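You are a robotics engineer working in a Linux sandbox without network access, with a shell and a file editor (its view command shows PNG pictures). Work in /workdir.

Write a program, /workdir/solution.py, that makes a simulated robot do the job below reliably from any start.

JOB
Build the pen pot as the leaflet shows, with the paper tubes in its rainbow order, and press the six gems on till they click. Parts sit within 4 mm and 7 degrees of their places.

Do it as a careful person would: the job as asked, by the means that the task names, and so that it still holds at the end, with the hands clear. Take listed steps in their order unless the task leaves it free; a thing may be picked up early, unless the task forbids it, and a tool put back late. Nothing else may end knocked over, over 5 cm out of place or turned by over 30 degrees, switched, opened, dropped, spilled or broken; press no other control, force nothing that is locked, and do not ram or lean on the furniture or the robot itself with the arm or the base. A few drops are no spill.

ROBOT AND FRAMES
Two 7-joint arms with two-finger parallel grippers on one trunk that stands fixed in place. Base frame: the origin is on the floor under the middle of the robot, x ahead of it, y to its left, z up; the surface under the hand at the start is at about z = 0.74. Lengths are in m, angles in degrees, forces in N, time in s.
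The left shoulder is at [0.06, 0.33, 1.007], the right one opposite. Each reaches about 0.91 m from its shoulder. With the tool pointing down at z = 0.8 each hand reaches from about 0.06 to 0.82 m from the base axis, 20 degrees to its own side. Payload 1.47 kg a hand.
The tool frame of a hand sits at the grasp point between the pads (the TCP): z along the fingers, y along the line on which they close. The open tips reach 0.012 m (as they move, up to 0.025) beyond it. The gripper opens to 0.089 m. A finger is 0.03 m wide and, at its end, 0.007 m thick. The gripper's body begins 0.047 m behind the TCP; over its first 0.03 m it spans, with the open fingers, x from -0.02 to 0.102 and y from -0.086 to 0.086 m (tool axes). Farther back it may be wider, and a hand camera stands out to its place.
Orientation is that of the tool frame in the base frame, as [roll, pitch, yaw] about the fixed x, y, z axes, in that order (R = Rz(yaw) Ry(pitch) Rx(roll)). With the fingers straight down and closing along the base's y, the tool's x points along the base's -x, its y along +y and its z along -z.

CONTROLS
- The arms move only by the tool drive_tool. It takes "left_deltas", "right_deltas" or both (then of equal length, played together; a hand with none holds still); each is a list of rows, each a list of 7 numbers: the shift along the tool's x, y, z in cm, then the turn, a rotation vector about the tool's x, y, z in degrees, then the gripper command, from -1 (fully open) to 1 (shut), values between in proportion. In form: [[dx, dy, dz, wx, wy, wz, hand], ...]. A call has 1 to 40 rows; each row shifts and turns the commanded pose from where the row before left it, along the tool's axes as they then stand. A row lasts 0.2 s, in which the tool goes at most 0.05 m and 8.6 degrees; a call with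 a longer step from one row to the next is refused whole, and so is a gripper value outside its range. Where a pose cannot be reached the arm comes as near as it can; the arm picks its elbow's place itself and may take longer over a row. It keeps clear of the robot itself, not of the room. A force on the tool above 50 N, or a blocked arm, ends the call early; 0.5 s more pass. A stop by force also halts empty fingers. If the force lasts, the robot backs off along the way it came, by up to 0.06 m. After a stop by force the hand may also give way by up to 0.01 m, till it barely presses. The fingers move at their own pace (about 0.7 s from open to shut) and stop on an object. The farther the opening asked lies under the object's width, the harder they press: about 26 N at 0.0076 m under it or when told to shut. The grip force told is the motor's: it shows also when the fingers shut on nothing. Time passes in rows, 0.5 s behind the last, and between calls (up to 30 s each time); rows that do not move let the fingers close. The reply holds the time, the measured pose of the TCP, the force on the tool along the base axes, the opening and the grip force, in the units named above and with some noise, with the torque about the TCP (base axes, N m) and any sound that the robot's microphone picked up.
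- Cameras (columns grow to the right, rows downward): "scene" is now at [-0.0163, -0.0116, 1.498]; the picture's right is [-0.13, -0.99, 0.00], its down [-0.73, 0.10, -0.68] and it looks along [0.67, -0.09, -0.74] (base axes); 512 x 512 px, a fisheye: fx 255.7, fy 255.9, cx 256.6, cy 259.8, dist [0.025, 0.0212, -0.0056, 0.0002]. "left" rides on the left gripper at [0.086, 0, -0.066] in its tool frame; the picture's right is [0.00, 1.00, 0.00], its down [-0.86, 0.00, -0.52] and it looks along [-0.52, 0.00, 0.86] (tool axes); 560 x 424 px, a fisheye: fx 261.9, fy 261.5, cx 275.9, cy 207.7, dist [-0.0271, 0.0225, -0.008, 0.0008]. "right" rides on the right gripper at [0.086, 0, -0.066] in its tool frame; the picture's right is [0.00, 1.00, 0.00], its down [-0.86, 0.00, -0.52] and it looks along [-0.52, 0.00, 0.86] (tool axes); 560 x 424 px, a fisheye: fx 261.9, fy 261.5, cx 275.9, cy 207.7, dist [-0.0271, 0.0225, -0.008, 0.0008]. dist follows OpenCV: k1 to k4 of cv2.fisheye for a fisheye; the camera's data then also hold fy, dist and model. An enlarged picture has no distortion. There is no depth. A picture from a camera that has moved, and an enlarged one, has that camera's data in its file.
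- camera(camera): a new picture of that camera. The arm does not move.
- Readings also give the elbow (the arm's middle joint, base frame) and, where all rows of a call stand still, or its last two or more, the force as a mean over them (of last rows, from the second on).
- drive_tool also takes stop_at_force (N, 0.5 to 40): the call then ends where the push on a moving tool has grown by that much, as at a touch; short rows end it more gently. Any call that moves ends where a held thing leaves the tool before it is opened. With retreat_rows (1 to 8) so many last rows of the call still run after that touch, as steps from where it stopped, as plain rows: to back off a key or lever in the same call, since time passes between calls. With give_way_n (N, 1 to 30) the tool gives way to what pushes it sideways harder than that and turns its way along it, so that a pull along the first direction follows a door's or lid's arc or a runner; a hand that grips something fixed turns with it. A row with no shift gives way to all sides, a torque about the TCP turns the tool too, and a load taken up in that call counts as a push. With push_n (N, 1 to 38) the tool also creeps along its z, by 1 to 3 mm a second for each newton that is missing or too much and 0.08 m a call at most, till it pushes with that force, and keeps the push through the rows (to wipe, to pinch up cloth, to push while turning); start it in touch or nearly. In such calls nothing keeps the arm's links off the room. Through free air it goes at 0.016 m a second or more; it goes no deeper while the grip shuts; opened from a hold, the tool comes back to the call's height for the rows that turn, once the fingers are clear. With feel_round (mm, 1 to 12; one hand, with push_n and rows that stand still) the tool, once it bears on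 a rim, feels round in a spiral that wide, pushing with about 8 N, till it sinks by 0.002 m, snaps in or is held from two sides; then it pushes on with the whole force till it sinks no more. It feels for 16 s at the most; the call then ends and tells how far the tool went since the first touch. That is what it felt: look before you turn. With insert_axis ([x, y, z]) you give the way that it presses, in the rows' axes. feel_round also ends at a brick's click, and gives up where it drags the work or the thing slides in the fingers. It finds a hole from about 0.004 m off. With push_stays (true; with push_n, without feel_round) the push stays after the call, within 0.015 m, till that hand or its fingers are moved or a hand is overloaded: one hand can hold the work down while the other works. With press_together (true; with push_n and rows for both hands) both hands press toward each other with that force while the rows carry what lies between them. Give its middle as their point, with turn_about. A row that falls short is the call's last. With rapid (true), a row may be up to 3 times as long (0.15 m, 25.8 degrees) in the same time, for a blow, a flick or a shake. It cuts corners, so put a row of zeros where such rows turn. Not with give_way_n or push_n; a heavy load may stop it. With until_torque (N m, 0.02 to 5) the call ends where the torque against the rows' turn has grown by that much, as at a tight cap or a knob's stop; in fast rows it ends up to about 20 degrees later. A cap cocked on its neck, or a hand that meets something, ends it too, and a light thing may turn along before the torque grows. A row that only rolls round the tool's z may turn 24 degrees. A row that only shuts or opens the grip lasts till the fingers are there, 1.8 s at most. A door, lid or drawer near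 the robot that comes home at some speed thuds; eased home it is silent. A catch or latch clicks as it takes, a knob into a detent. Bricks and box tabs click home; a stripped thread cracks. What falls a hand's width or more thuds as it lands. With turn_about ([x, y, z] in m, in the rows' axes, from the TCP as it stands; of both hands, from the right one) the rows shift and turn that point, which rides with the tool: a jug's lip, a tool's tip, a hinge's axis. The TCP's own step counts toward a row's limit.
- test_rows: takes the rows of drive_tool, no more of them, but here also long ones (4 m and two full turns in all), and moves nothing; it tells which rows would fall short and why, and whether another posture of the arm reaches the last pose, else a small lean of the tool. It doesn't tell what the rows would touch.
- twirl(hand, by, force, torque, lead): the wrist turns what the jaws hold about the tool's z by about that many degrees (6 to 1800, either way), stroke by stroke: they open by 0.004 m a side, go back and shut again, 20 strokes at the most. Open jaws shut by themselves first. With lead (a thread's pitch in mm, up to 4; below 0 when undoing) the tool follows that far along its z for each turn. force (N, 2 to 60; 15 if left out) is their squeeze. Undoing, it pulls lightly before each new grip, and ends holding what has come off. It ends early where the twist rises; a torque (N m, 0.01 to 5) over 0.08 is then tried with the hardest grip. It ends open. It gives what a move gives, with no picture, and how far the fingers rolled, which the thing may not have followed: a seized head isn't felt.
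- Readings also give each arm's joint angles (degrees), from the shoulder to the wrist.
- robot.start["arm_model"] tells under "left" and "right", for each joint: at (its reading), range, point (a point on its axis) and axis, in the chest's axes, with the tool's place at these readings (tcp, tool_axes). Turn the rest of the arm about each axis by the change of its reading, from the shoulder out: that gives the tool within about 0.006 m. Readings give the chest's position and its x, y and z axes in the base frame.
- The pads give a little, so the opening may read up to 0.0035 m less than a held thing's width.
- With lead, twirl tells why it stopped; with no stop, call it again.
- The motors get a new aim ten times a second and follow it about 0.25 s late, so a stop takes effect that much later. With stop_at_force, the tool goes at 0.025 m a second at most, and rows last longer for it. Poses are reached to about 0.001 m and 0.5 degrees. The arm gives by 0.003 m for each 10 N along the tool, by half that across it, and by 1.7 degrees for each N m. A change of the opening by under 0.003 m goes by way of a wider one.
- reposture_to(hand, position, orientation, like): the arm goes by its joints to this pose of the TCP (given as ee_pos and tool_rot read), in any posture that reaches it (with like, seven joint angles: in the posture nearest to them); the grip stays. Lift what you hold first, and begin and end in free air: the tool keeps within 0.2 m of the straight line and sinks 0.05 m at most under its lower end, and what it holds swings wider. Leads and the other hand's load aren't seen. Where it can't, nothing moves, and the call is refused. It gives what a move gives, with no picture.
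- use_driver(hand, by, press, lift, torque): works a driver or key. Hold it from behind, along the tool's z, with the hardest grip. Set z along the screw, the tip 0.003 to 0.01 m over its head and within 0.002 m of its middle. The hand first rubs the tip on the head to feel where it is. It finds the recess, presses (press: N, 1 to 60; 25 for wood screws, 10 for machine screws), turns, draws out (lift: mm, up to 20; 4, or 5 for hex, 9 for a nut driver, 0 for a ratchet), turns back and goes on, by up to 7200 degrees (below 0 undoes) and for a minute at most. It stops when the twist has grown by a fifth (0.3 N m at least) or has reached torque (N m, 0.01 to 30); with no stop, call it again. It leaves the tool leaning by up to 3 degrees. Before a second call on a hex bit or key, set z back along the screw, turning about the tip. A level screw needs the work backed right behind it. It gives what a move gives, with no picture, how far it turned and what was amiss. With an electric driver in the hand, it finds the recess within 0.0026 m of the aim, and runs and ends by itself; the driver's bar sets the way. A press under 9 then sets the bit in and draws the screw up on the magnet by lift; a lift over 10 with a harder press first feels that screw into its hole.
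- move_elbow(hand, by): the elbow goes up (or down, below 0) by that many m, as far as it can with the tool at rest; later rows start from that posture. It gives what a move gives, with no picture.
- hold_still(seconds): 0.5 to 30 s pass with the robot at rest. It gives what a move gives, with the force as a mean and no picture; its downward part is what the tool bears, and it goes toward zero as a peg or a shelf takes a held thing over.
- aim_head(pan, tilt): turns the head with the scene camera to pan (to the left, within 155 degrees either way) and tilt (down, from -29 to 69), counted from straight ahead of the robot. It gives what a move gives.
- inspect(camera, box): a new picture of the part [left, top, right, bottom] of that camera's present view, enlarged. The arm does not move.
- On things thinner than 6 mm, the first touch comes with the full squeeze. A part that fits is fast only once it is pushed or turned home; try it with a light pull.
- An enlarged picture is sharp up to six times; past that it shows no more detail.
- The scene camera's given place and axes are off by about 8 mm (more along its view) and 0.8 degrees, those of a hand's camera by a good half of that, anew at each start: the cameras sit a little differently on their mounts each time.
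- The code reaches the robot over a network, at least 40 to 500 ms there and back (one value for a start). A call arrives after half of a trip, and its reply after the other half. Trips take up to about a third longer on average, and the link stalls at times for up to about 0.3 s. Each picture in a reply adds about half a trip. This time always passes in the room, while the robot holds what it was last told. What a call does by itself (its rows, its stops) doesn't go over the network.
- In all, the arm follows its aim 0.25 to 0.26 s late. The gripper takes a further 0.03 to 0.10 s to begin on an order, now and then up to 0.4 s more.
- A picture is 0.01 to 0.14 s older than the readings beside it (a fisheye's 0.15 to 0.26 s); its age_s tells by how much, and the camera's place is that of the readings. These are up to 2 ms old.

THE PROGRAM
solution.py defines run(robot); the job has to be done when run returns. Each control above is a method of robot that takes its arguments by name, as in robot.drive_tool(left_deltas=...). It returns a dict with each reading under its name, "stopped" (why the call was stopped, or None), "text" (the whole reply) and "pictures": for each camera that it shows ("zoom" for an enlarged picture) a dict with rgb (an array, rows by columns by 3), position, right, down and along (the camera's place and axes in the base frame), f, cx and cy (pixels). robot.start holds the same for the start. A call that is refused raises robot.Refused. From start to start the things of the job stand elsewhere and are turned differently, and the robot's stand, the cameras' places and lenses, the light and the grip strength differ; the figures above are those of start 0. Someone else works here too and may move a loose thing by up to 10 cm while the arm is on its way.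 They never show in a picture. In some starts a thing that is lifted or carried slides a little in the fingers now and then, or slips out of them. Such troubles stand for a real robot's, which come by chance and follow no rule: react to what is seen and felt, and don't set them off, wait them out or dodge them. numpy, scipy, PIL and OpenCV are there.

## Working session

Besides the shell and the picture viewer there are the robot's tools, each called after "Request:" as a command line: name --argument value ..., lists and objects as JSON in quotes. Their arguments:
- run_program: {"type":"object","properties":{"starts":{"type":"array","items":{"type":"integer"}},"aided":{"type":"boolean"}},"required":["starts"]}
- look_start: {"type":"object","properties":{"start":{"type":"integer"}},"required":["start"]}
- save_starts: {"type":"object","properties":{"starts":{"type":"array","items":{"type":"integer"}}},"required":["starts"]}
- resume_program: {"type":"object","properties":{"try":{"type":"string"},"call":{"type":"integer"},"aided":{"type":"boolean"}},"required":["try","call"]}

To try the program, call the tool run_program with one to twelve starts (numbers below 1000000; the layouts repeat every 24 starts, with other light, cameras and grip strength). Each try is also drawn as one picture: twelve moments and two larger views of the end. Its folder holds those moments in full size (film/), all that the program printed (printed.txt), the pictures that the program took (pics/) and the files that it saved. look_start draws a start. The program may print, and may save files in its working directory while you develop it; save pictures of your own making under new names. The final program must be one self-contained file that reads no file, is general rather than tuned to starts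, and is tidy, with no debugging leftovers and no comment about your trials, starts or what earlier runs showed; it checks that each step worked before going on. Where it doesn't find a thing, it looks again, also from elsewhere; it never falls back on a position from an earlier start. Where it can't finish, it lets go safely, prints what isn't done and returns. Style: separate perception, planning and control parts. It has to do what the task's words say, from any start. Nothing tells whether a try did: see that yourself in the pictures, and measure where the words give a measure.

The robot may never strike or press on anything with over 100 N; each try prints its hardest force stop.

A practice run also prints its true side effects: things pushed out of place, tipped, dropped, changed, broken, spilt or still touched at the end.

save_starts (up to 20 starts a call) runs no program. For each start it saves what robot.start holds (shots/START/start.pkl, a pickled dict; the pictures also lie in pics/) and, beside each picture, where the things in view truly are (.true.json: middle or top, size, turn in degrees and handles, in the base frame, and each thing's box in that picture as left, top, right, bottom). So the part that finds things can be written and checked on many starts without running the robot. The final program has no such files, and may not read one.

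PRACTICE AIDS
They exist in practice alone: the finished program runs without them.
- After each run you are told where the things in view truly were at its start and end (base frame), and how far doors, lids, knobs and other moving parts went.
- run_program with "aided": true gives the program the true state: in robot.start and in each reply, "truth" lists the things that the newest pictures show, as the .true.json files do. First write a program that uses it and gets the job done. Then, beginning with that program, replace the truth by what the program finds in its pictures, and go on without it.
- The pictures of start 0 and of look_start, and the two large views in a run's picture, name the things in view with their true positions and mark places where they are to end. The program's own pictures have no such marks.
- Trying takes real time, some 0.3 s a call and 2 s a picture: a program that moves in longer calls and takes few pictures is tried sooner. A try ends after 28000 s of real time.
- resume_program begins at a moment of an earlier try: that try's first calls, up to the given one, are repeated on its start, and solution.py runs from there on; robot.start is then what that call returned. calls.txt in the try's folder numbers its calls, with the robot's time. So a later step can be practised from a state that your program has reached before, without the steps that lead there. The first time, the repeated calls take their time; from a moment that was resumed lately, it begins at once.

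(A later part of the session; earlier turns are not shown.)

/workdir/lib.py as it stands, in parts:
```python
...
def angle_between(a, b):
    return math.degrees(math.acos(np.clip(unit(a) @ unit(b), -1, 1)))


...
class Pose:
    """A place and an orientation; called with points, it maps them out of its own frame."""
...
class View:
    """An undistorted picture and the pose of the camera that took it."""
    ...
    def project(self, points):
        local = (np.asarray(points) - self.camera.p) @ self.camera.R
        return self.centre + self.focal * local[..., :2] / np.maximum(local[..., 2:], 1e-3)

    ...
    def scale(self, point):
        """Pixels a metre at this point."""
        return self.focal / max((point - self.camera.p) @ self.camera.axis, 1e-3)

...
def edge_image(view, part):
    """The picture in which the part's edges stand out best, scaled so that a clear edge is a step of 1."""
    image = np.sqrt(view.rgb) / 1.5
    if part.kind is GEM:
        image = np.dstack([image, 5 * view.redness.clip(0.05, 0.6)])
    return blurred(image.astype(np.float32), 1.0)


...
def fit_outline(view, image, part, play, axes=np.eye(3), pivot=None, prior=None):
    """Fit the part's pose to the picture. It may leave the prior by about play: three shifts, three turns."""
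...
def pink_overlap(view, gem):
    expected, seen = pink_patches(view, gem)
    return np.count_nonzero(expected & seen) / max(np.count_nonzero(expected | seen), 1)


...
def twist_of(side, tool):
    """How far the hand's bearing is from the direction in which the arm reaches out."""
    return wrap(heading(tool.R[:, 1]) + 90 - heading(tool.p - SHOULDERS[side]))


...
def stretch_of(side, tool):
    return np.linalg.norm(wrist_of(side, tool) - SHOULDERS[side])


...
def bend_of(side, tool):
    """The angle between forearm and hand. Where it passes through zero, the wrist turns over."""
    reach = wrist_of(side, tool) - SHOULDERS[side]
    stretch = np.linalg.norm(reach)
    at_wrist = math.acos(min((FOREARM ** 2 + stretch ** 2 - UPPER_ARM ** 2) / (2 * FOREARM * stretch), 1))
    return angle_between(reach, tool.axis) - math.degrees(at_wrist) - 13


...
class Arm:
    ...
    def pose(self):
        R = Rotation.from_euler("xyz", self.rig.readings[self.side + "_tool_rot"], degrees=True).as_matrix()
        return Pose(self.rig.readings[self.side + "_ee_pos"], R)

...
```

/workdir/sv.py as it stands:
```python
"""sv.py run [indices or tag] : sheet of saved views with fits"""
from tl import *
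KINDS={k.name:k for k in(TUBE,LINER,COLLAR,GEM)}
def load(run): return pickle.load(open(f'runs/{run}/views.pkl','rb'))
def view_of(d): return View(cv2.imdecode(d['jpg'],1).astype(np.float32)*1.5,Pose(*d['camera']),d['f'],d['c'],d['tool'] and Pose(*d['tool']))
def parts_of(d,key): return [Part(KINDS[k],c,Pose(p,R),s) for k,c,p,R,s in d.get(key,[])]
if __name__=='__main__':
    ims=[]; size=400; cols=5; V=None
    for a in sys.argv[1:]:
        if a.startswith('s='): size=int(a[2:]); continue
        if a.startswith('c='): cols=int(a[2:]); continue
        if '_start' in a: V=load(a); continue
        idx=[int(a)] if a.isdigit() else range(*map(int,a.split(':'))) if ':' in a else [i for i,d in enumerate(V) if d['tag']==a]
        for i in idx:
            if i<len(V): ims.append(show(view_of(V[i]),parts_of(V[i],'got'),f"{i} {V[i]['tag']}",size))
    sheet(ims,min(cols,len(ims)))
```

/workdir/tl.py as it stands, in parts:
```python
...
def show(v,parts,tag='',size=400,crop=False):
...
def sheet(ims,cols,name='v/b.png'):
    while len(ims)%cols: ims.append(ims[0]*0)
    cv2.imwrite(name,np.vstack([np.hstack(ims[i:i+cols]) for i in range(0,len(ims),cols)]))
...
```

View /workdir/runs/019_start1/film.png

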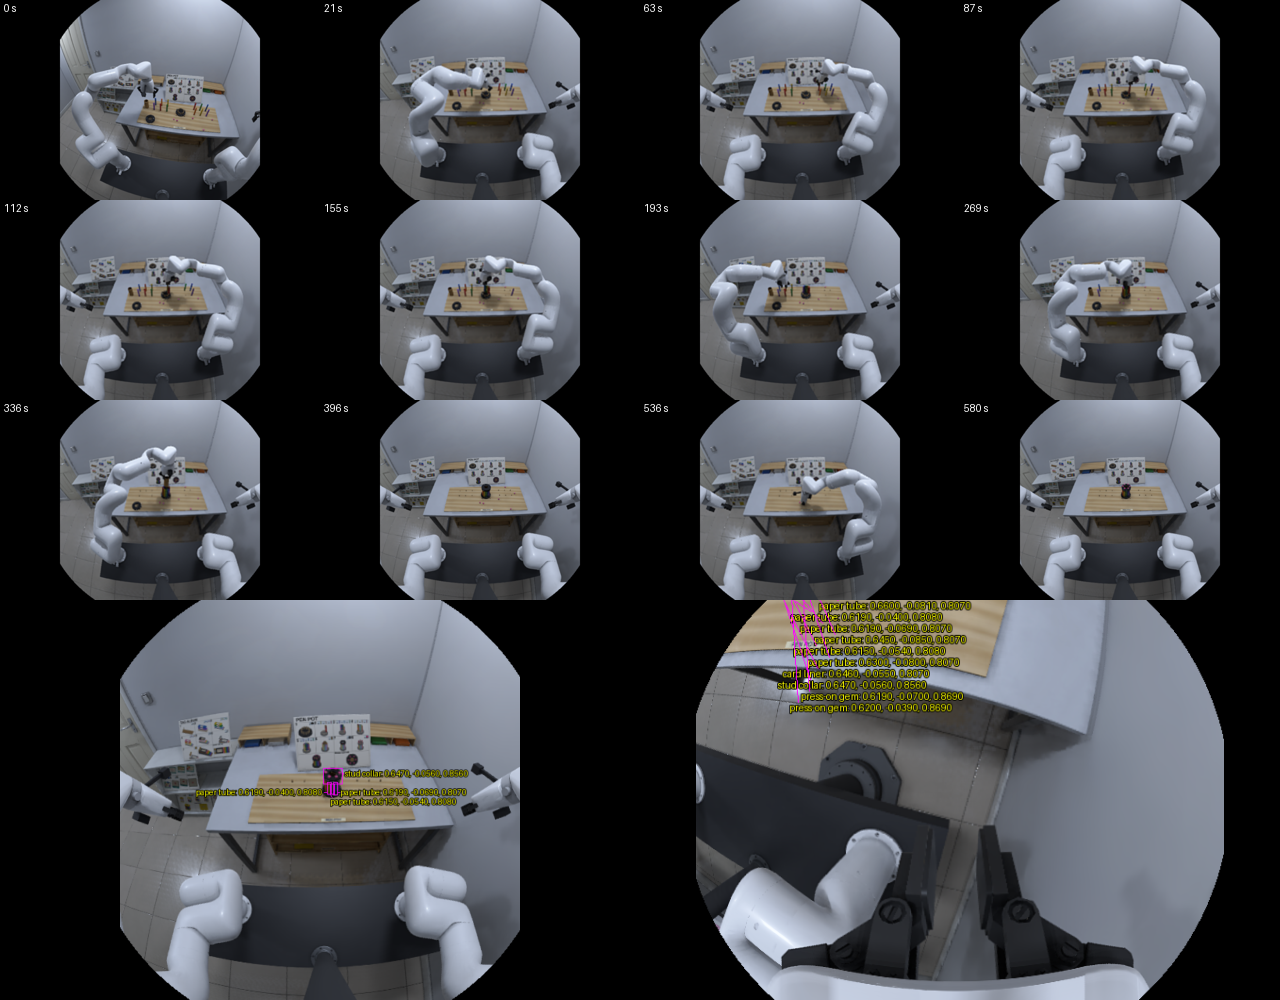

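```bash
cd /workdir && sed -n 150,200p runs/019_start3/printed.txt | cut -c1-200; echo; sed -n 98,125p runs/019_start1/printed.txt | cut -c1-200; python sv.py 019_start3 72 73 74 75 76 79 80 94 95 96 97 98 99 100 101 s=320 c=5
```

```text
[ 572.0 #370]   v97 measure_held gem foot[721.8  61.3 888.2] top[721.8  61.3 900.2] tilt 0.1 yaw -44.9 sc 0.83 d_top[ 0. -0. -0.] d_foot[ 0. -0. -0.]
[ 572.0 #371]   v98 fit_outline collar foot[694.9  43.8 844.4] top[694.5  44.  863.4] tilt 1.2 yaw -87.7 sc 0.80 d_top[ 0.7  0.  -0.1] d_foot[ 0.7  0.  -0.1]
[ 582.7 #377]   guarded from [ 0.1 -0.2  9.9] to [0.6 0.2 3.8] F [0.1, -0.3, 4.6] twist -53
[ 584.0 #379]   v99 measure_held gem foot[720.6  61.7 890.8] top[720.6  61.8 902.8] tilt 0.2 yaw -45.2 sc 0.84 d_top[-0.  0. -0.] d_foot[-0. -0. -0.]
[ 584.0 #380]   v100 fit_outline collar foot[694.7  44.3 844.7] top[694.4  44.4 863.7] tilt 1.1 yaw -88.5 sc 0.71 d_top[-0.1  0.4  0.3] d_foot[-0.1  0.4  0.3]
[ 594.6 #386]   guarded from [-0.5 -0.3  9.4] to [-0.2  0.2  3.6] F [0.3, 0.2, 3.4] twist -53
[ 595.9 #388]   v101 measure_held gem foot[721.6  61.2 889.9] top[721.6  61.2 901.9] tilt 0.1 yaw -45.1 sc 0.85 d_top[-0.   0.1 -0.1] d_foot[-0.   0.  -0.1]
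[ 595.9 #389]   v102 fit_outline collar foot[694.4  44.3 844.5] top[694.1  44.5 863.5] tilt 1.2 yaw -88.2 sc 0.77 d_top[-0.3  0.  -0.2] d_foot[-0.3  0.  -0.2]
[ 607.0 #395]   guarded from [ 0.2 -0.4 10.3] to [-0.   0.6  3.3] F [0.0, 0.2, 5.0] twist -53
[ 608.3 #397]   v103 measure_held gem foot[718.5  61.4 890.1] top[718.5  61.5 902.1] tilt 0.2 yaw -45.1 sc 0.84 d_top[0.1 0.  0. ] d_foot[ 0. -0.  0.]
[ 608.3 #398]   v104 fit_outline collar foot[694.1  44.  844.4] top[693.7  44.2 863.4] tilt 1.2 yaw -88.8 sc 0.72 d_top[-0.4 -0.3 -0.1] d_foot[-0.4 -0.3 -0.1]
[ 615.2 #401]   guarded from [ 0.3  0.1 10.1] to [ 1.5 -0.6  3.6] F [-0.6, 0.3, 6.0] twist -53
[ 616.5 #403]   v105 measure_held gem foot[721.1  61.  890.1] top[721.2  60.9 902.1] tilt 0.3 yaw -44.5 sc 0.86 d_top[-0.  0. -0.] d_foot[-0.  0. -0.]
[ 616.5 #404]   v106 fit_outline collar foot[694.1  43.7 844.6] top[693.8  43.9 863.6] tilt 1.2 yaw -88.4 sc 0.78 d_top[ 0.1 -0.3  0.2] d_foot[ 0.1 -0.3  0.2]
[ 627.1 #410]   guarded from [-0.5  0.4  9.7] to [ 1.7 -0.4  3.5] F [0.2, 1.0, 3.8] twist -53
[ 628.4 #412]   v107 measure_held gem foot[721.4  59.5 889.6] top[721.5  59.4 901.6] tilt 0.1 yaw -45.1 sc 0.86 d_top[ 0.  0. -0.] d_foot[ 0.  0. -0.]
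[ 628.4 #413]   v108 fit_outline collar foot[694.7  43.6 844.3] top[694.3  43.8 863.3] tilt 1.3 yaw -88.7 sc 0.73 d_top[ 0.5 -0.1 -0.3] d_foot[ 0.6 -0.1 -0.3]
[ 637.7 #418]   guarded from [-0.1 -0.1  9.6] to [ 0.4 -0.4 -0. ] F [0.4, 0.3, 0.3] twist -53
[ 639.0 #420]   v109 measure_held gem foot[721.5  61.5 889.9] top[721.5  61.5 901.9] tilt 0.1 yaw -45.0 sc 0.84 d_top[-0. -0.  0.] d_foot[-0. -0.  0.]
[ 639.0 #421]   v110 fit_outline collar foot[695.4  44.  844.3] top[695.   44.1 863.3] tilt 1.3 yaw -88.7 sc 0.30 d_top[ 0.7  0.3 -0.1] d_foot[ 0.7  0.3 -0.1]
[ 645.8 #424]   guarded from [-0.2 -0.3  9.3] to [1.1 0.1 0. ] F [0.1, 0.4, 0.6] twist -53
[ 647.1 #426]   v111 measure_held gem foot[722.2  59.1 889.3] top[722.1  59.1 901.3] tilt 0.2 yaw -44.9 sc 0.88 d_top[ 0. -0. -0.] d_foot[-0.  0. -0.]
the gem will not click on; trying again
[ 650.5 #428]   v112 measure_held gem foot[ 564.2 -154.3  897.3] top[ 564.2 -154.4  909.3] tilt 0.3 yaw -75.1 sc 0.83 d_top[-0.   0.1 -0. ] d_foot[-0.   0.1 -0. ]
the gem slipped out of the fingers; trying again
[ 653.9 #430]    >> ['stopped in row 1 (left hand): the held thing left the tool; the commanded pose is now the measured one']
the left arm did not get through: stopped in row 1 (left hand): the held thing left the tool; the commanded pose is now the measured one; trying again
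[ 664.7 #436]   v113 measure_at gem foot[724.4  57.7 863.6] top[724.3  57.7 875.6] tilt 0.2 yaw 0.0 sc 0.54 d_top[ 3.1 -2.4 -0.1] d_foot[ 3.1 -2.5 -0.1]
[ 671.3 #444]   v114 notice 4 NEW gem[ 566.  -152.3]:0.73 
[ 671.3 #444] STEP 16 gem foot[ 721.3 -270.1  748.4] top[ 721.3 -270.1  760.4] tilt 0.0 yaw 0.0 sc 0.57
[ 676.6 #446]   v115 notice 4  
[ 679.3 #448]   v116 sight gem foot[ 722.  -268.2  748.4] top[ 722.  -268.2  760.4] tilt 0.0 yaw -0.0 sc 0.89 d_top[-0.  -0.8  0. ] d_foot[-0.  -0.8  0. ]
[ 683.8 #450]   took right twist 55 lean 24 open 0.0138 direct
[ 687.7 #452]   v117 measure_held gem foot[720.1  62.5 897.1] top[720.   62.4 909.1] tilt 0.8 yaw 0.1 sc 0.77 d_top[0.3 0.4 0.4] d_foot[0.3 0.5 0.4]
[ 687.7 #453]   v118 fit_outline collar foot[694.9  43.6 844.3] top[694.6  43.8 863.3] tilt 1.3 yaw -88.9 sc 0.20 d_top[ 0.2 -0.1  0. ] d_foot[ 0.2 -0.1  0. ]
[ 698.6 #459]   guarded from [ 0.  -0.7  9.4] to [-0.6 -0.2  0.2] F [0.7, -0.1, 0.3] twist 30
[ 700.0 #461]   v119 measure_held gem foot[721.4  59.7 890.3] top[721.3  59.6 902.3] tilt 0.5 yaw 0.1 sc 0.77 d_top[0.  0.  0.1] d_foot[0.  0.1 0.1]
[ 700.0 #462]   v120 fit_outline collar foot[693.2  43.8 844.3] top[692.8  43.9 863.3] tilt 1.3 yaw -88.7 sc 0.29 d_top[-1.5  0.1 -0. ] d_foot[-1.5  0.1 -0. ]
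[ 709.6 #467]   guarded from [ 0.3 -0.2 10.2] to [ 0.1  0.3 -0.3] F [-0.1, -0.2, 0.2] twist 30
[ 710.9 #469]   v121 measure_held gem foot[721.7  60.2 890.1] top[721.7  60.2 902.1] tilt 0.2 yaw 0.3 sc 0.77 d_top[0.  0.  0.1] d_foot[0.  0.1 0.1]
[ 710.9 #470]   v122 fit_outline collar foot[693.6  44.  844.3] top[693.2  44.2 863.3] tilt 1.2 yaw -88.7 sc 0.27 d_top[-1.1  0.4 -0. ] d_foot[-1.1  0.4 -0. ]
[ 719.0 #474]   guarded from [-0.1  0.2  9.5] to [-0.6 -0.1  0.2] F [0.2, -0.4, 0.4] twist 30
[ 720.2 #476]   v123 measure_held gem foot[723.   60.3 890. ] top[723.   60.2 902. ] tilt 0.3 yaw 0.2 sc 0.74 d_top[0.  0.  0.1] d_foot[0.  0.  0.1]
[ 720.2 #477]   v124 fit_outline collar foot[694.8  44.1 844.4] top[694.4  44.2 863.4] tilt 1.3 yaw -88.7 sc 0.23 d_top[0.1 0.4 0.1] d_foot[0.1 0.4 0.1]
[ 731.1 #483]   guarded from [-0.5 -0.2 11. ] to [ 0.3  1.8 -0.4] F [0.1, 0.9, 0.3] twist 29
[ 732.3 #485]   v125 measure_held gem foot[720.   61.9 890.3] top[720.   62.  902.3] tilt 0.1 yaw -0.2 sc 0.74 d_top[-0.   0.   0.1] d_foot[0.  0.  0.1]
[ 732.3 #486]   v126 fit_outline collar foot[695.   43.3 844.2] top[694.6  43.5 863.2] tilt 1.3 yaw -88.0 sc 0.22 d_top[ 0.3 -0.4 -0.1] d_foot[ 0.3 -0.3 -0.1]
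[ 742.9 #492]   guarded from [ 0.3  0.5 10. ] to [-0.8 -0.2  0.8] F [0.7, -0.2, 0.2] twist 29
[ 744.2 #494]   v127 measure_held gem foot[721.   62.5 890.8] top[721.   62.5 902.8] tilt 0.2 yaw 0.1 sc 0.73 d_top[0.  0.  0.1] d_foot[0.  0.  0.1]
[ 744.2 #495]   v128 fit_outline collar foot[695.6  43.3 844.3] top[695.2  43.5 863.3] tilt 1.2 yaw -87.1 sc 0.20 d_top[ 0.9 -0.3 -0. ] d_foot[ 0.9 -0.3 -0. ]
[ 755.1 #501]   guarded from [ 0.3 -0.   9.4] to [ 0.   0.  -0.2] F [1.0, -0.9, -0.4] twist 29

[ 358.6 #247]   took left twist 46 lean 6 open 0.0318 direct
[ 362.3 #249]   v66 measure_held collar foot[644.5 -54.6 877.2] top[644.1 -54.4 896.2] tilt 1.3 yaw -90.4 sc 0.79 d_top[0.7 0.7 0. ] d_foot[0.9 0.5 0. ]
[ 369.0 #253]   guarded from [ 0.4 -0.2 16.8] to [0.3 0.5 1.5] F [-0.1, 0.2, 0.9] twist -3
[ 371.4 #256]   v67 measure_at collar foot[645.7 -54.5 843.6] top[645.5 -54.3 862.6] tilt 0.9 yaw -91.7 sc 0.85 d_top[ 0.5  0.6 -0.2] d_foot[ 0.7  0.4 -0.2]
[ 371.4 #256] STEP 14 gem foot[ 595.1 -384.1  747.8] top[ 595.1 -384.1  759.8] tilt 0.0 yaw 0.0 sc 0.85
[ 379.8 #261]   v68 notice 6  
[ 382.1 #263]   v69 sight None 
the gem is not where it was seen; trying again
[ 390.4 #269]   v70 measure_at gem foot[643.6 -88.3 862.9] top[643.7 -88.3 874.9] tilt 0.2 yaw -0.0 sc 0.11 d_top[-1.  -2.5 -0. ] d_foot[-1.  -2.6 -0. ]
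[ 396.0 #277]   v71 notice 6 NEW gem[ 670.  -358.9]:0.42 
[ 396.0 #277] STEP 14 gem foot[ 670.  -358.9  747.8] top[ 670.  -358.9  759.8] tilt 0.0 yaw 0.0 sc 0.42
[ 400.4 #279]   v72 notice 6  
[ 403.1 #281]   v73 sight gem foot[ 664.4 -363.   747.8] top[ 664.4 -363.   759.8] tilt 0.0 yaw -0.0 sc 0.94 d_top[-0.8  0.5  0. ] d_foot[-0.8  0.5  0. ]
[ 407.2 #283]   took right twist -12 lean 6 open 0.0145 direct
[ 410.4 #285]   v74 measure_held gem foot[643.1 -85.2 895.7] top[643.1 -85.2 907.7] tilt 0.2 yaw -14.6 sc 0.81 d_top[ 0.3 -0.2  0.1] d_foot[ 0.3 -0.2  0.1]
[ 410.4 #286]   v75 fit_outline collar foot[645.4 -54.3 843.8] top[645.3 -54.1 862.8] tilt 0.7 yaw -91.3 sc 0.82 d_top[-0.2  0.1  0.3] d_foot[-0.2  0.2  0.3]
[ 418.2 #290]    >> ['heard: snap']
[ 418.2 #290]   guarded from [-0.1 -0.2 10.1] to [0.8 0.  3.8] F [0.4, 0.1, 3.9] twist -53
[ 421.2 #293]   v76 measure_at gem foot[645.  -87.4 863.9] top[644.9 -87.4 875.9] tilt 0.5 yaw 0.0 sc 0.81 d_top[ 0.3 -1.8  0.7] d_foot[ 0.4 -1.8  0.7]
[ 421.2 #293] STEP 15 gem foot[ 473.1 -277.6  747.8] top[ 473.1 -277.6  759.8] tilt 0.0 yaw 0.0 sc 0.75
[ 424.1 #295]   v77 notice 5  
[ 426.4 #297]   v78 sight gem foot[ 465.8 -279.   747.8] top[ 465.8 -279.   759.8] tilt 0.0 yaw 0.0 sc 0.89 d_top[-0.4 -0.1  0. ] d_foot[-0.4 -0.1  0. ]
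[ 430.4 #299]   took right twist -22 lean -0 open 0.0144 direct
the gem sits badly in the fingers; trying again
[ 433.1 #301]   v79 measure_held gem foot[ 517.5 -355.8  897.9] top[ 517.5 -355.8  909.9] tilt 0.1 yaw 0.2 sc 0.81 d_top[ 1.9 -0.5  2. ] d_foot[ 1.9 -0.5  2. ]
[ 437.8 #303]    >> ['stopped in row 9 (right hand): the force on the tool changed by as much as was asked; the commanded pose now l']
[ 437.8 #303]   guarded from [-0.5 -0.1 14.5] to [ 0.3 -0.3  3.3] F [0.5, -0.6, -0.4] twist -12
[ 440.2 #306]   v80 sight gem foot[ 514.8 -354.9  747.8] top[ 514.8 -354.9  759.8] tilt 0.0 yaw 0.0 sc 0.93 d_top[-1.7  0.8 -2.3] d_foot[-1.7  0.8 -2.3]
```

View /workdir/v/b.png

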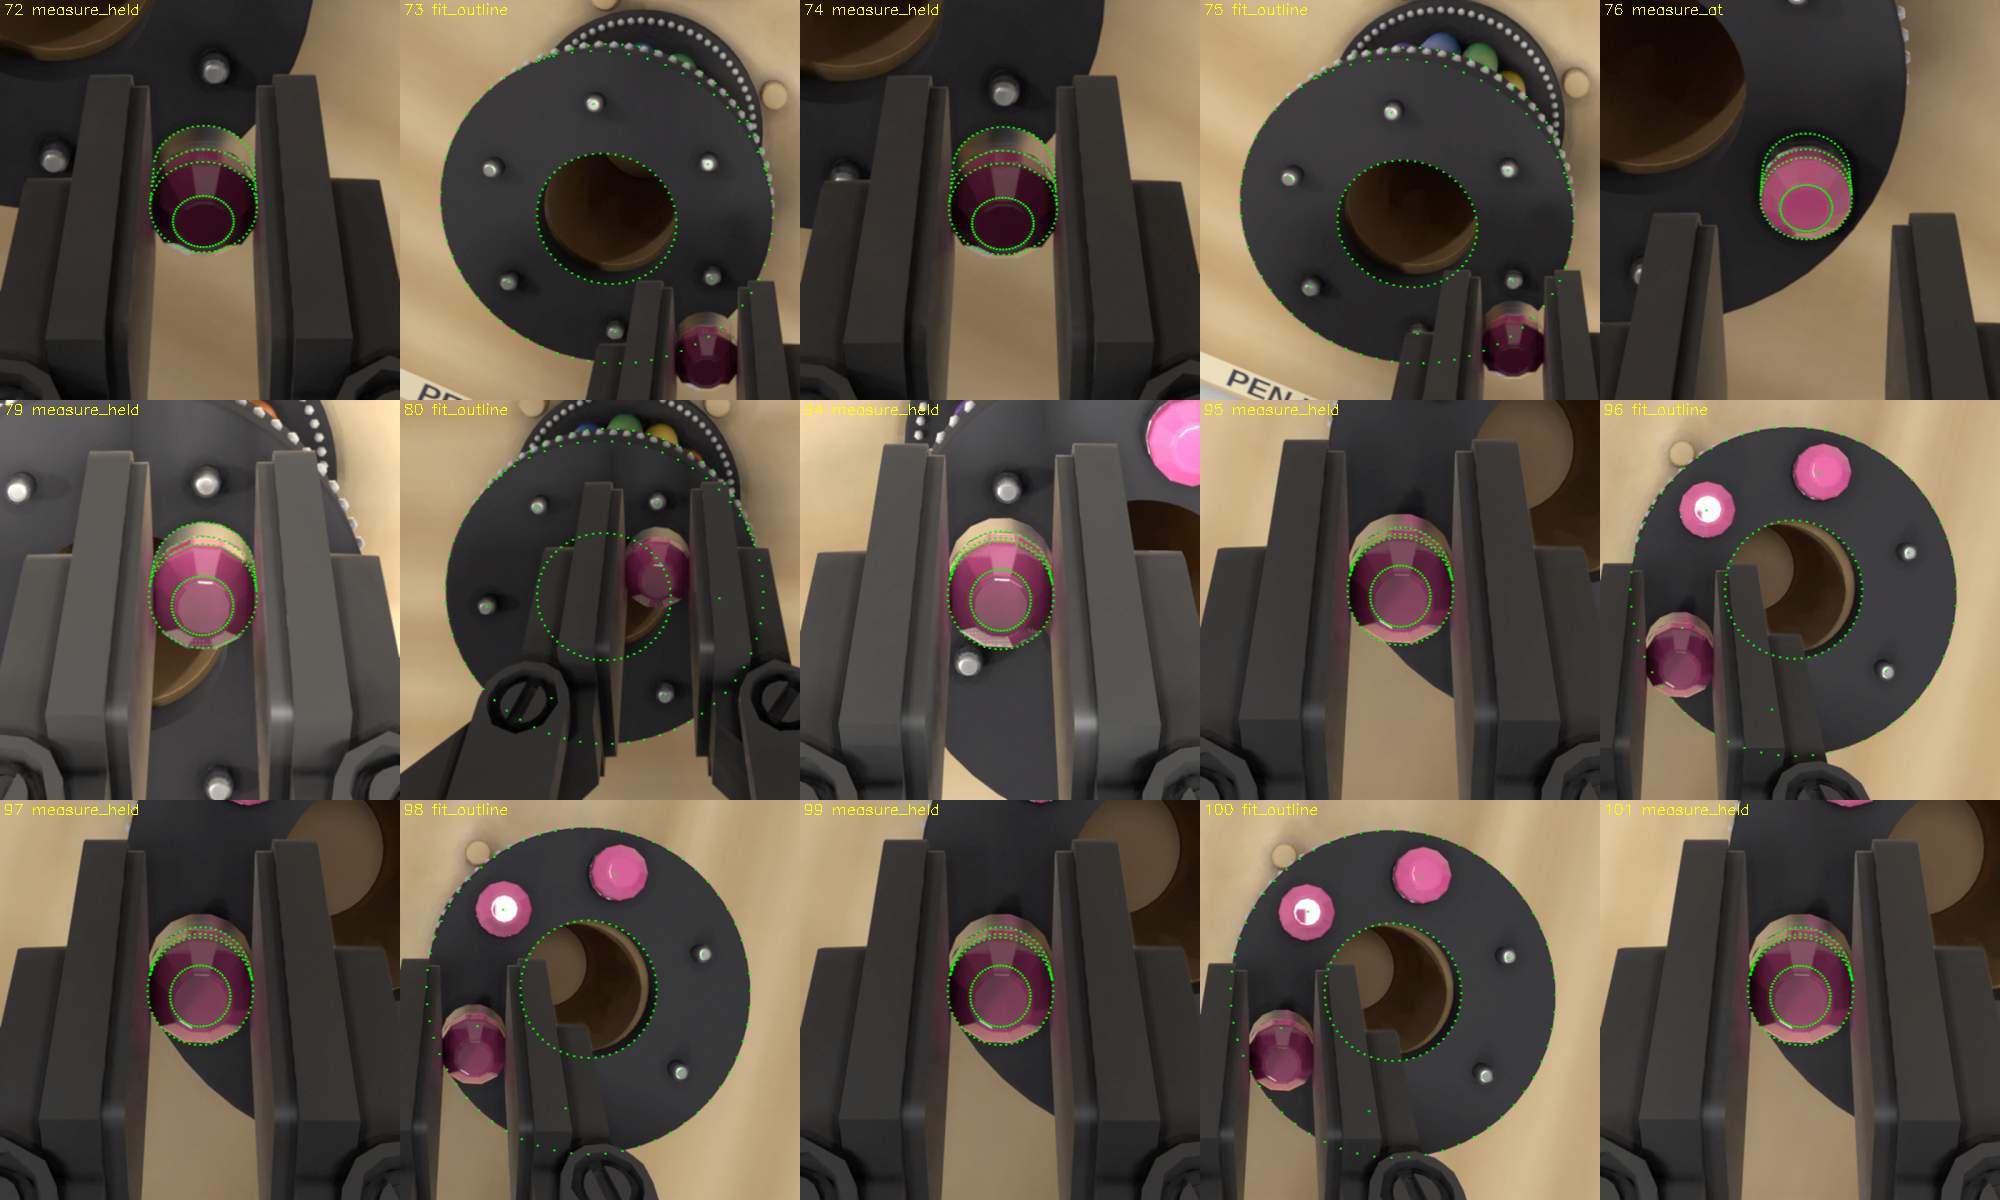

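```bash
cd /workdir && python sv.py 019_start3 106 107 108 109 110 111 112 113 114 115 s=380 c=5; sed -n 400,432p runs/019_start3/calls.txt | tr '\n' ';'; grep -n "heard" runs/019_start3/printed.txt
```

```text
400 612.0 s drive_tool;401 615.2 s drive_tool;402 616.5 s drive_tool;403 616.7 s inspect;404 617.2 s inspect;405 618.7 s drive_tool;406 620.1 s drive_tool;407 621.4 s drive_tool;408 622.7 s drive_tool;409 624.0 s drive_tool;410 627.1 s drive_tool;411 628.4 s drive_tool;412 628.6 s inspect;413 629.1 s inspect;414 630.6 s drive_tool;415 632.1 s drive_tool;416 633.4 s drive_tool;417 634.6 s drive_tool;418 637.7 s drive_tool;419 639.0 s drive_tool;420 639.2 s inspect;421 639.7 s inspect;422 641.2 s drive_tool;423 642.7 s drive_tool;424 645.8 s drive_tool;425 647.1 s drive_tool;426 647.2 s inspect;427 650.5 s drive_tool;428 650.6 s inspect;429 653.0 s drive_tool;430 653.9 s drive_tool;431 655.2 s drive_tool;432 656.4 s drive_tool;113:[ 432.6 #281]    >> ['heard: snap']
135:[ 511.7 #333]    >> ['heard: snap']
```

View /workdir/v/b.png

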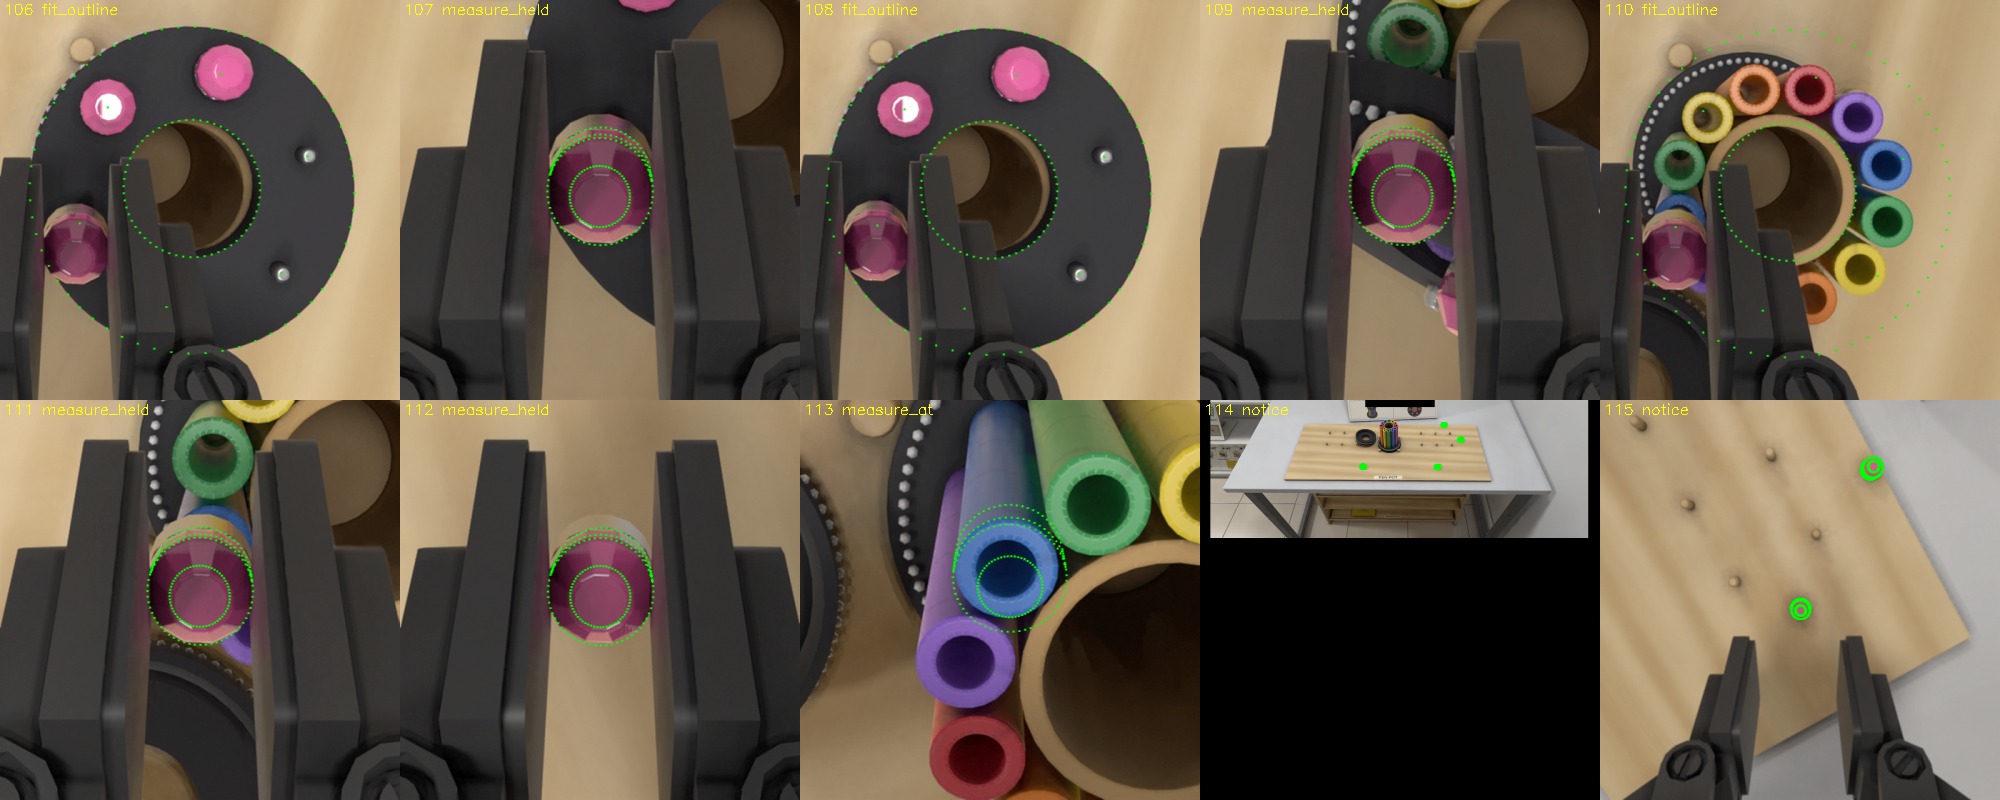

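```bash
cd /workdir && cat > x4.py <<'E'
from sv import *
J=pickle.load(open('runs/019_start3/joints.pkl','rb'))
for n,side,p,R,q,e in J:
    if 334<=n<=346 or 354<=n<=357: t=Pose(p,R); print(n,side,p*1000,f'twist {twist_of(side,t):.0f} lean {np.degrees(np.arcsin(R[2,0])):.0f} bend {bend_of(side,t):.0f} stretch {stretch_of(side,t):.3f}',q,np.array(e)*1000)
d=[]
for s in (1,3,5,7):
    for n,side,p,R,q,e in pickle.load(open(f'runs/019_start{s}/joints.pkl','rb')): d.append((bend_of(side,Pose(p,R)),*q))
d=np.array(d); print('q6-bend',np.percentile(d[:,6]-d[:,0],[0,5,50,95,100])); print(d.min(0),d.max(0))
E
python x4.py; sed -n 335,345p runs/019_start3/calls.txt | tr '\n' ';'; echo; grep -h "measure_held \(red\|orange\|yellow\|green\|blue\|purple\|liner\|collar\)" runs/019*/printed.txt | sed 's/foot.*tilt/tilt/' | cut -c1-140 | awk '{print}' | sort -k6 | cut -c20- | head -70
```

```text
334 right [722.6  30.3 893.4] twist -29 lean 18 bend 56 stretch 0.624 [32.9, 53.2, -3.9, 54.7, -7.1, 57.0, 34.1] [ 284.  -188.4 1139.4]
335 right [720.6  31.1 929.9] twist -29 lean 18 bend 62 stretch 0.630 [33.0, 51.9, -3.8, 51.1, -6.9, 61.9, 33.5] [ 284.3 -192.1 1147.8]
337 right [720.6  31.  929.4] twist -29 lean 18 bend 61 stretch 0.629 [33.0, 52.0, -3.8, 51.1, -6.9, 61.9, 33.5] [ 284.3 -192.1 1147.8]
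338 right [708.6  23.3 988.5] twist -29 lean 18 bend 67 stretch 0.631 [33.0, 47.2, -3.7, 49.7, -6.8, 67.9, 32.6] [ 272.1 -196.6 1168.1]
340 left [ 484.3 -280.2  929.3] twist 25 lean 24 bend 46 stretch 0.595 [-92.4, -53.4, 129.4, 68.6, 35.5, 51.5, 11.1] [ 111.7   76.9 1155.4]
341 left [ 484.7 -279.9  929.3] twist 25 lean 24 bend 46 stretch 0.594 [-92.4, -53.4, 129.3, 68.7, 35.5, 51.4, 11.1] [ 111.7   76.9 1155.4]
342 left [ 484.5 -278.8  988.4] twist 25 lean 24 bend 54 stretch 0.608 [-93.6, -51.1, 127.0, 62.4, 34.0, 59.2, 12.1] [ 114.6   82.6 1164.5]
344 left [693.   71.1 912.6] twist 0 lean 10 bend 57 stretch 0.583 [8.3, 39.5, 20.3, 75.0, -14.9, 58.0, 7.9] [ 278.9  283.8 1202.1]
355 left [ 486.4 -280.1  927.4] twist 25 lean 24 bend 46 stretch 0.595 [-92.4, -53.9, 129.1, 68.4, 35.5, 51.4, 11.4] [ 112.9   73.7 1154.5]
357 left [ 490.5 -275.6  804.4] twist 25 lean 24 bend 31 stretch 0.581 [-94.4, -61.8, 135.9, 73.5, 40.3, 37.9, 8.8] [ 116.1   56.9 1111.8]
q6-bend [ 0.1  0.3  2.4 16.8 30.5]
[  21.9 -144.3  -81.   -36.6   28.4  -74.9   22.3 -124.7] [ 80.4  63.8  75.7 150.6 142.2  69.9  86.  107.4]
335 514.7 s drive_tool;336 514.9 s inspect;337 516.1 s drive_tool;338 517.3 s drive_tool;339 520.4 s reposture_to;340 525.5 s drive_tool;341 526.4 s drive_tool;342 527.6 s drive_tool;343 531.5 s reposture_to;344 535.8 s drive_tool;345 535.9 s inspect;
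 measure_held blue tube tilt 0.4 yaw -59.9 sc 0.84 d_top[ 0.1 -0.2  0.4] d_foot[-0.   0.1  0.4]
 measure_held blue tube tilt 0.8 yaw -59.9 sc 0.90 d_top[-0.4 -0.2  0.5] d_foot[-0.1 -1.6  0.5]
 measure_held blue tube tilt 1.0 yaw -59.5 sc 0.86 d_top[-0.2  0.   0.4] d_foot[ 0.8 -1.5  0.4]
 measure_held blue tube tilt 1.1 yaw -30.2 sc 0.90 d_top[ 0.  -0.1  0.5] d_foot[1.1 0.7 0.5]
 measure_held blue tube tilt 1.2 yaw -14.8 sc 0.90 d_top[-0.1 -0.1  0.5] d_foot[ 1.2 -1.1  0.5]
 measure_held blue tube tilt 1.3 yaw -0.1 sc 0.94 d_top[0.  0.5 0.4] d_foot[1.7 0.6 0.4]
 measure_held blue tube tilt 1.4 yaw -0.0 sc 0.88 d_top[-0.1 -0.1  0.4] d_foot[1.5 1.1 0.4]
 measure_held blue tube tilt 1.4 yaw -15.0 sc 0.89 d_top[-0.7  0.1  0.2] d_foot[ 1.  -0.2  0.2]
 measure_held blue tube tilt 1.4 yaw 0.1 sc 0.86 d_top[-0.1  0.   0.5] d_foot[1.5 0.2 0.5]
 measure_held collar tilt 0.6 yaw -29.8 sc 0.77 d_top[0.4 0.4 0.3] d_foot[0.7 0.5 0.3]
 measure_held collar tilt 1.0 yaw -29.3 sc 0.83 d_top[-0.3  1.2  0. ] d_foot[0.1 1.1 0. ]
 measure_held collar tilt 1.3 yaw -90.4 sc 0.79 d_top[0.7 0.7 0. ] d_foot[0.9 0.5 0. ]
 measure_held collar tilt 1.5 yaw -29.2 sc 0.76 d_top[-0.5  0.9  0.1] d_foot[-0.1  1.   0.2]
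 measure_held green tube tilt 0.4 yaw -14.8 sc 0.90 d_top[-0.1 -0.  -0.1] d_foot[-0.2  0.1 -0.1]
 measure_held green tube tilt 0.5 yaw -0.1 sc 0.85 d_top[1.2 0.5 3.2] d_foot[2.  1.3 3.2]
measure_held green tube tilt 0.5 yaw 59.5 sc 0.92 d_top[-0.2  0.3  0.3] d_foot[0.5 0.8 0.3]
measure_held green tube tilt 1.0 yaw -0.0 sc 0.88 d_top[-0.2 -0.1  0.4] d_foot[1.5 0.2 0.4]
 measure_held green tube tilt 1.0 yaw -0.1 sc 0.84 d_top[-0.8 -0.1  0.2] d_foot[ 0.4 -0.3  0.2]
measure_held green tube tilt 1.0 yaw -0.3 sc 0.80 d_top[0.2 0.1 0.5] d_foot[ 1.5 -0.4  0.5]
 measure_held green tube tilt 1.1 yaw 0.0 sc 0.80 d_top[-0.2 -0.   0.2] d_foot[ 1.1 -0.3  0.3]
 measure_held green tube tilt 1.4 yaw 0.1 sc 0.84 d_top[-0.6 -0.   0.3] d_foot[ 1.6 -0.4  0.4]
 measure_held green tube tilt 1.4 yaw 45.0 sc 0.85 d_top[-0.2 -0.1  0.3] d_foot[0.4 1.7 0.3]
 measure_held liner tilt 0.4 yaw -0.2 sc 0.91 d_top[-0.5  0.1 -0.2] d_foot[-0.9  1.  -0.2]
 measure_held liner tilt 0.4 yaw -14.8 sc 0.90 d_top[-0.6 -0.   0.4] d_foot[-0.5  0.4  0.4]
 measure_held liner tilt 0.5 yaw 45.3 sc 0.92 d_top[-0.2 -0.2 -0.3] d_foot[-0.8 -0.1 -0.3]
 measure_held liner tilt 0.5 yaw 89.6 sc 0.87 d_top[-0.1 -0.5 -0.2] d_foot[-0.9 -0.4 -0.2]
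measure_held orange tube tilt 0.7 yaw -0.3 sc 0.89 d_top[-0.  -0.1  0.2] d_foot[0.8 0.7 0.2]
 measure_held orange tube tilt 0.9 yaw -0.0 sc 0.94 d_top[-0.2 -0.2  0.3] d_foot[ 1.1 -1.   0.4]
 measure_held orange tube tilt 0.9 yaw 0.0 sc 0.87 d_top[ 0.  -0.   0.4] d_foot[1.5 0.2 0.4]
measure_held orange tube tilt 1.0 yaw 15.2 sc 0.91 d_top[-0.4 -0.3  0.1] d_foot[0.5 1.  0.2]
measure_held orange tube tilt 1.1 yaw -0.0 sc 0.86 d_top[-0.2 -0.1  0.5] d_foot[1.4 0.5 0.5]
 measure_held orange tube tilt 1.1 yaw 0.3 sc 0.88 d_top[ 0.2 -0.2  0.5] d_foot[ 1.9 -0.8  0.5]
measure_held orange tube tilt 1.3 yaw -0.3 sc 0.84 d_top[-0.3  0.3  0.4] d_foot[ 1.5 -0.7  0.4]
 measure_held orange tube tilt 1.3 yaw 0.0 sc 0.92 d_top[ 0.3 -0.3  0.5] d_foot[2.2 0.5 0.5]
 measure_held purple tube tilt 0.0 yaw -30.4 sc 0.90 d_top[0.1 0.  0.1] d_foot[0.  0.  0.1]
 measure_held purple tube tilt 0.2 yaw -14.9 sc 0.96 d_top[ 0.2 -0.1  0.4] d_foot[0.  0.  0.4]
 measure_held purple tube tilt 0.4 yaw -0.0 sc 0.92 d_top[-0.   0.4  0.4] d_foot[0.6 0.4 0.4]
 measure_held purple tube tilt 0.9 yaw -14.7 sc 0.87 d_top[0.4 0.2 0.7] d_foot[1.8 0.3 0.7]
 measure_held purple tube tilt 1.0 yaw -0.0 sc 0.87 d_top[-0.  -0.   0.5] d_foot[1.3 1.  0.6]
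 measure_held purple tube tilt 1.0 yaw -14.8 sc 0.88 d_top[ 0.1 -0.3  0.5] d_foot[ 0.8 -2.   0.5]
 measure_held purple tube tilt 1.1 yaw -14.7 sc 0.87 d_top[0.3 0.1 0.5] d_foot[-1.  -0.7  0.5]
 measure_held purple tube tilt 1.4 yaw -0.5 sc 0.91 d_top[-0.1 -0.7  0.4] d_foot[ 1.5 -1.5  0.4]
 measure_held purple tube tilt 1.4 yaw -45.0 sc 0.84 d_top[-0.  -0.1  3.1] d_foot[2.1 0.1 3.1]
 measure_held purple tube tilt 1.6 yaw -15.4 sc 0.94 d_top[ 0.2 -0.1  0.5] d_foot[ 2.9 -0.9  0.5]
 measure_held purple tube tilt 1.6 yaw 0.0 sc 0.84 d_top[-0.5  0.1  0.2] d_foot[ 2.  -0.4  0.3]
measure_held red tube tilt 0.5 yaw 0.2 sc 0.86 d_top[0.1 0.  0.5] d_foot[ 1.4 -0.1  0.5]
measure_held red tube tilt 0.8 yaw -0.3 sc 0.83 d_top[-0.  -0.1  0.2] d_foot[0.8 1.4 0.2]
measure_held red tube tilt 1.0 yaw -0.0 sc 0.82 d_top[0.2 0.5 0.1] d_foot[1.8 0.1 0.1]
measure_held red tube tilt 1.0 yaw -0.0 sc 0.87 d_top[-0.4 -0.1  0.4] d_foot[1.1 0.6 0.5]
 measure_held red tube tilt 1.0 yaw -0.0 sc 0.91 d_top[0.2 0.2 0.3] d_foot[-0.6 -0.3  0.3]
 measure_held red tube tilt 1.1 yaw -0.0 sc 0.92 d_top[0.2 0.6 0.5] d_foot[1.7 1.3 0.5]
 measure_held red tube tilt 1.4 yaw 0.0 sc 0.90 d_top[-0.   0.   0.2] d_foot[ 2.2 -0.7  0.2]
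 measure_held red tube tilt 1.4 yaw 0.4 sc 0.89 d_top[-0.6  0.1  0.1] d_foot[ 1.5 -0.   0.1]
 measure_held red tube tilt 1.9 yaw 0.1 sc 0.92 d_top[-1.   0.2  0.1] d_foot[ 1.7 -0.6  0.2]
 measure_held yellow tube tilt 0.3 yaw -0.0 sc 0.94 d_top[ 0.1 -0.4  0.5] d_foot[ 0.8 -0.   0.5]
measure_held yellow tube tilt 0.6 yaw -15.3 sc 0.96 d_top[0.3 0.2 0.7] d_foot[0.9 0.2 0.7]
measure_held yellow tube tilt 0.6 yaw 0.1 sc 0.87 d_top[0.3 0.2 0.6] d_foot[1.2 0.7 0.6]
 measure_held yellow tube tilt 0.8 yaw -0.4 sc 0.91 d_top[ 0.2 -0.1  0.4] d_foot[1.5 0.6 0.4]
 measure_held yellow tube tilt 1.1 yaw 0.0 sc 0.94 d_top[-0.2 -0.1  0.5] d_foot[ 1.5 -0.2  0.5]
 measure_held yellow tube tilt 1.2 yaw -0.1 sc 0.89 d_top[-0.  -0.1  0.3] d_foot[ 1.7 -0.7  0.3]
measure_held yellow tube tilt 1.3 yaw -0.1 sc 0.87 d_top[-0.1  0.4  0.4] d_foot[ 1.3 -0.8  0.4]
measure_held yellow tube tilt 1.3 yaw -14.6 sc 0.91 d_top[0.3 0.1 0.6] d_foot[1.9 0.6 0.7]
```

```bash
cd /workdir && cat > x5.py <<'E'
from sv import *
ims=[]
for s in (1,3,5,7):
    V=load(f'019_start{s}')
    for i,d in enumerate(V):
        if d['tag']=='measure_held' and d['like'][0][0]=='gem' and V[i-1]['tag']=='sight':
            v=view_of(d); like=parts_of(d,'like')[0]; im=edge_image(v,like); pivot=like.pose((0,0,.005))
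            firm=fit_outline(v,im,like,[0.001, 0.0005, 0.0003, .3,.7,.3],v.tool.R,pivot); got=parts_of(d,'got')[0]
            print(s,i,f'firm {firm.score:.2f} pink {pink_overlap(v,firm):.2f}',(firm.middle-like.middle)@v.tool.R*1000,f'| got {got.score:.2f} pink {pink_overlap(v,got):.2f}',(got.middle-like.middle)@v.tool.R*1000,f'{angle_between(got.pose.axis,like.pose.axis):.1f}',f'lean {np.degrees(np.arcsin(v.tool.R[2,0])):.0f}', v.rgb.shape)
            c=v.project(like.middle); h=int(.013*v.scale(like.middle)); x0,y0=(c-h).astype(int)
            w=View(v.rgb[y0:y0+2*h,x0:x0+2*h],v.camera,v.focal,v.centre-(x0,y0),v.tool)
            ims.append(show(w,[firm],f'{s}:{i}',240))
sheet(ims,7)
E
python x5.py
```

```text
1 74 firm 0.80 pink 0.89 [ 0.4  0.  -0.1] | got 0.81 pink 0.90 [ 0.4  0.  -0.1] 0.0 lean 6 (560, 560, 3)
1 79 firm 0.71 pink 0.77 [ 0.3  0.  -0.1] | got 0.81 pink 0.75 [ 2.  0. -2.] 0.2 lean -0 (560, 560, 3)
1 85 firm 0.83 pink 0.86 [-0.2  0.  -0.2] | got 0.84 pink 0.86 [-0.2  0.  -0.2] 0.1 lean 6 (560, 560, 3)
1 90 firm 0.89 pink 0.61 [ 0.3  0.  -0.2] | got 0.89 pink 0.61 [ 0.3  0.  -0.2] 0.8 lean 18 (560, 560, 3)
1 95 firm 0.69 pink 0.85 [ 0. -0. -0.] | got 0.79 pink 0.85 [ 0.6  0.  -0.7] 1.9 lean 6 (560, 560, 3)
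1 100 firm 0.81 pink 0.84 [ 0.4  0.  -0. ] | got 0.81 pink 0.84 [ 0.4  0.  -0. ] 0.3 lean 6 (560, 560, 3)
1 105 firm 0.81 pink 0.81 [ 0.1  0.  -0.1] | got 0.81 pink 0.81 [ 0.1  0.  -0.1] 0.2 lean 6 (560, 560, 3)
3 72 firm 0.67 pink 0.86 [0.1 0.1 0. ] | got 0.78 pink 0.86 [-1.9 -0.   2.4] 1.9 lean 12 (560, 560, 3)
3 79 firm 0.83 pink 0.81 [ 0.  -0.1 -0.1] | got 0.83 pink 0.81 [ 0.  -0.1 -0.1] 0.1 lean 24 (560, 560, 3)
3 87 firm 0.76 pink 0.77 [ 0.   0.  -0.1] | got 0.75 pink 0.77 [-0.   0.  -0.1] 0.3 lean 18 (560, 560, 3)
3 94 firm 0.73 pink 0.84 [ 0.4 -0.  -0.1] | got 0.86 pink 0.79 [-3.8 -0.1  3. ] 10.6 lean 24 (560, 560, 3)
3 117 firm 0.75 pink 0.71 [ 0.6  0.  -0.1] | got 0.77 pink 0.71 [ 0.6  0.  -0.1] 0.6 lean 24 (560, 560, 3)
3 140 firm 0.75 pink 0.72 [1.2 0.1 0. ] | got 0.85 pink 0.69 [-3.3 -0.   3.4] 11.7 lean 24 (560, 560, 3)
3 148 firm 0.76 pink 0.52 [ 0.1  0.  -0.2] | got 0.76 pink 0.52 [ 0.1  0.  -0.2] 0.4 lean 18 (560, 560, 3)
5 14 firm 0.81 pink 0.81 [0.5 0.3 0.2] | got 0.81 pink 0.81 [0.5 0.3 0.2] 0.2 lean 24 (560, 560, 3)
5 77 firm 0.73 pink 0.87 [ 0.4  0.1 -0. ] | got 0.73 pink 0.87 [ 0.4  0.1 -0. ] 0.3 lean 18 (560, 560, 3)
5 82 firm 0.80 pink 0.69 [ 0.7  0.1 -0.1] | got 0.80 pink 0.69 [ 0.7  0.1 -0.1] 0.4 lean 24 (560, 560, 3)
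5 87 firm 0.82 pink 0.79 [ 0.8  0.1 -0.1] | got 0.82 pink 0.79 [ 0.9  0.1 -0.1] 0.6 lean 30 (560, 560, 3)
5 92 firm 0.83 pink 0.82 [-0.   0.2  0.1] | got 0.83 pink 0.82 [-0.   0.2  0.1] 0.2 lean 12 (560, 560, 3)
5 97 firm 0.81 pink 0.84 [ 0.4  0.1 -0.1] | got 0.79 pink 0.84 [ 0.4  0.1 -0.1] 0.5 lean 12 (560, 560, 3)
5 102 firm 0.76 pink 0.86 [-0.   0.2 -0. ] | got 0.76 pink 0.86 [-0.   0.2 -0. ] 0.2 lean 6 (560, 560, 3)
7 72 firm 0.83 pink 0.87 [ 0.2 -0.3  0.1] | got 0.83 pink 0.87 [ 0.2 -0.2  0.1] 0.2 lean 12 (560, 560, 3)
7 77 firm 0.78 pink 0.75 [ 0.3  0.4 -0.1] | got 0.78 pink 0.75 [ 0.3  0.4 -0.1] 0.5 lean 18 (560, 560, 3)
7 82 firm 0.84 pink 0.82 [ 0.4  0.4 -0.1] | got 0.84 pink 0.82 [ 0.4  0.4 -0.1] 0.2 lean 12 (560, 560, 3)
7 87 firm 0.79 pink 0.76 [ 0.3  0.4 -0.2] | got 0.88 pink 0.75 [-0.1  0.4  0. ] 3.7 lean 36 (560, 560, 3)
7 92 firm 0.77 pink 0.84 [-0.1  0.4 -0. ] | got 0.77 pink 0.84 [-0.1  0.4 -0. ] 0.2 lean 6 (560, 560, 3)
7 97 firm 0.73 pink 0.73 [-0.1 -0.3 -0.3] | got 0.83 pink 0.72 [-1.4 -0.3  0.7] 4.6 lean 36 (560, 560, 3)
```

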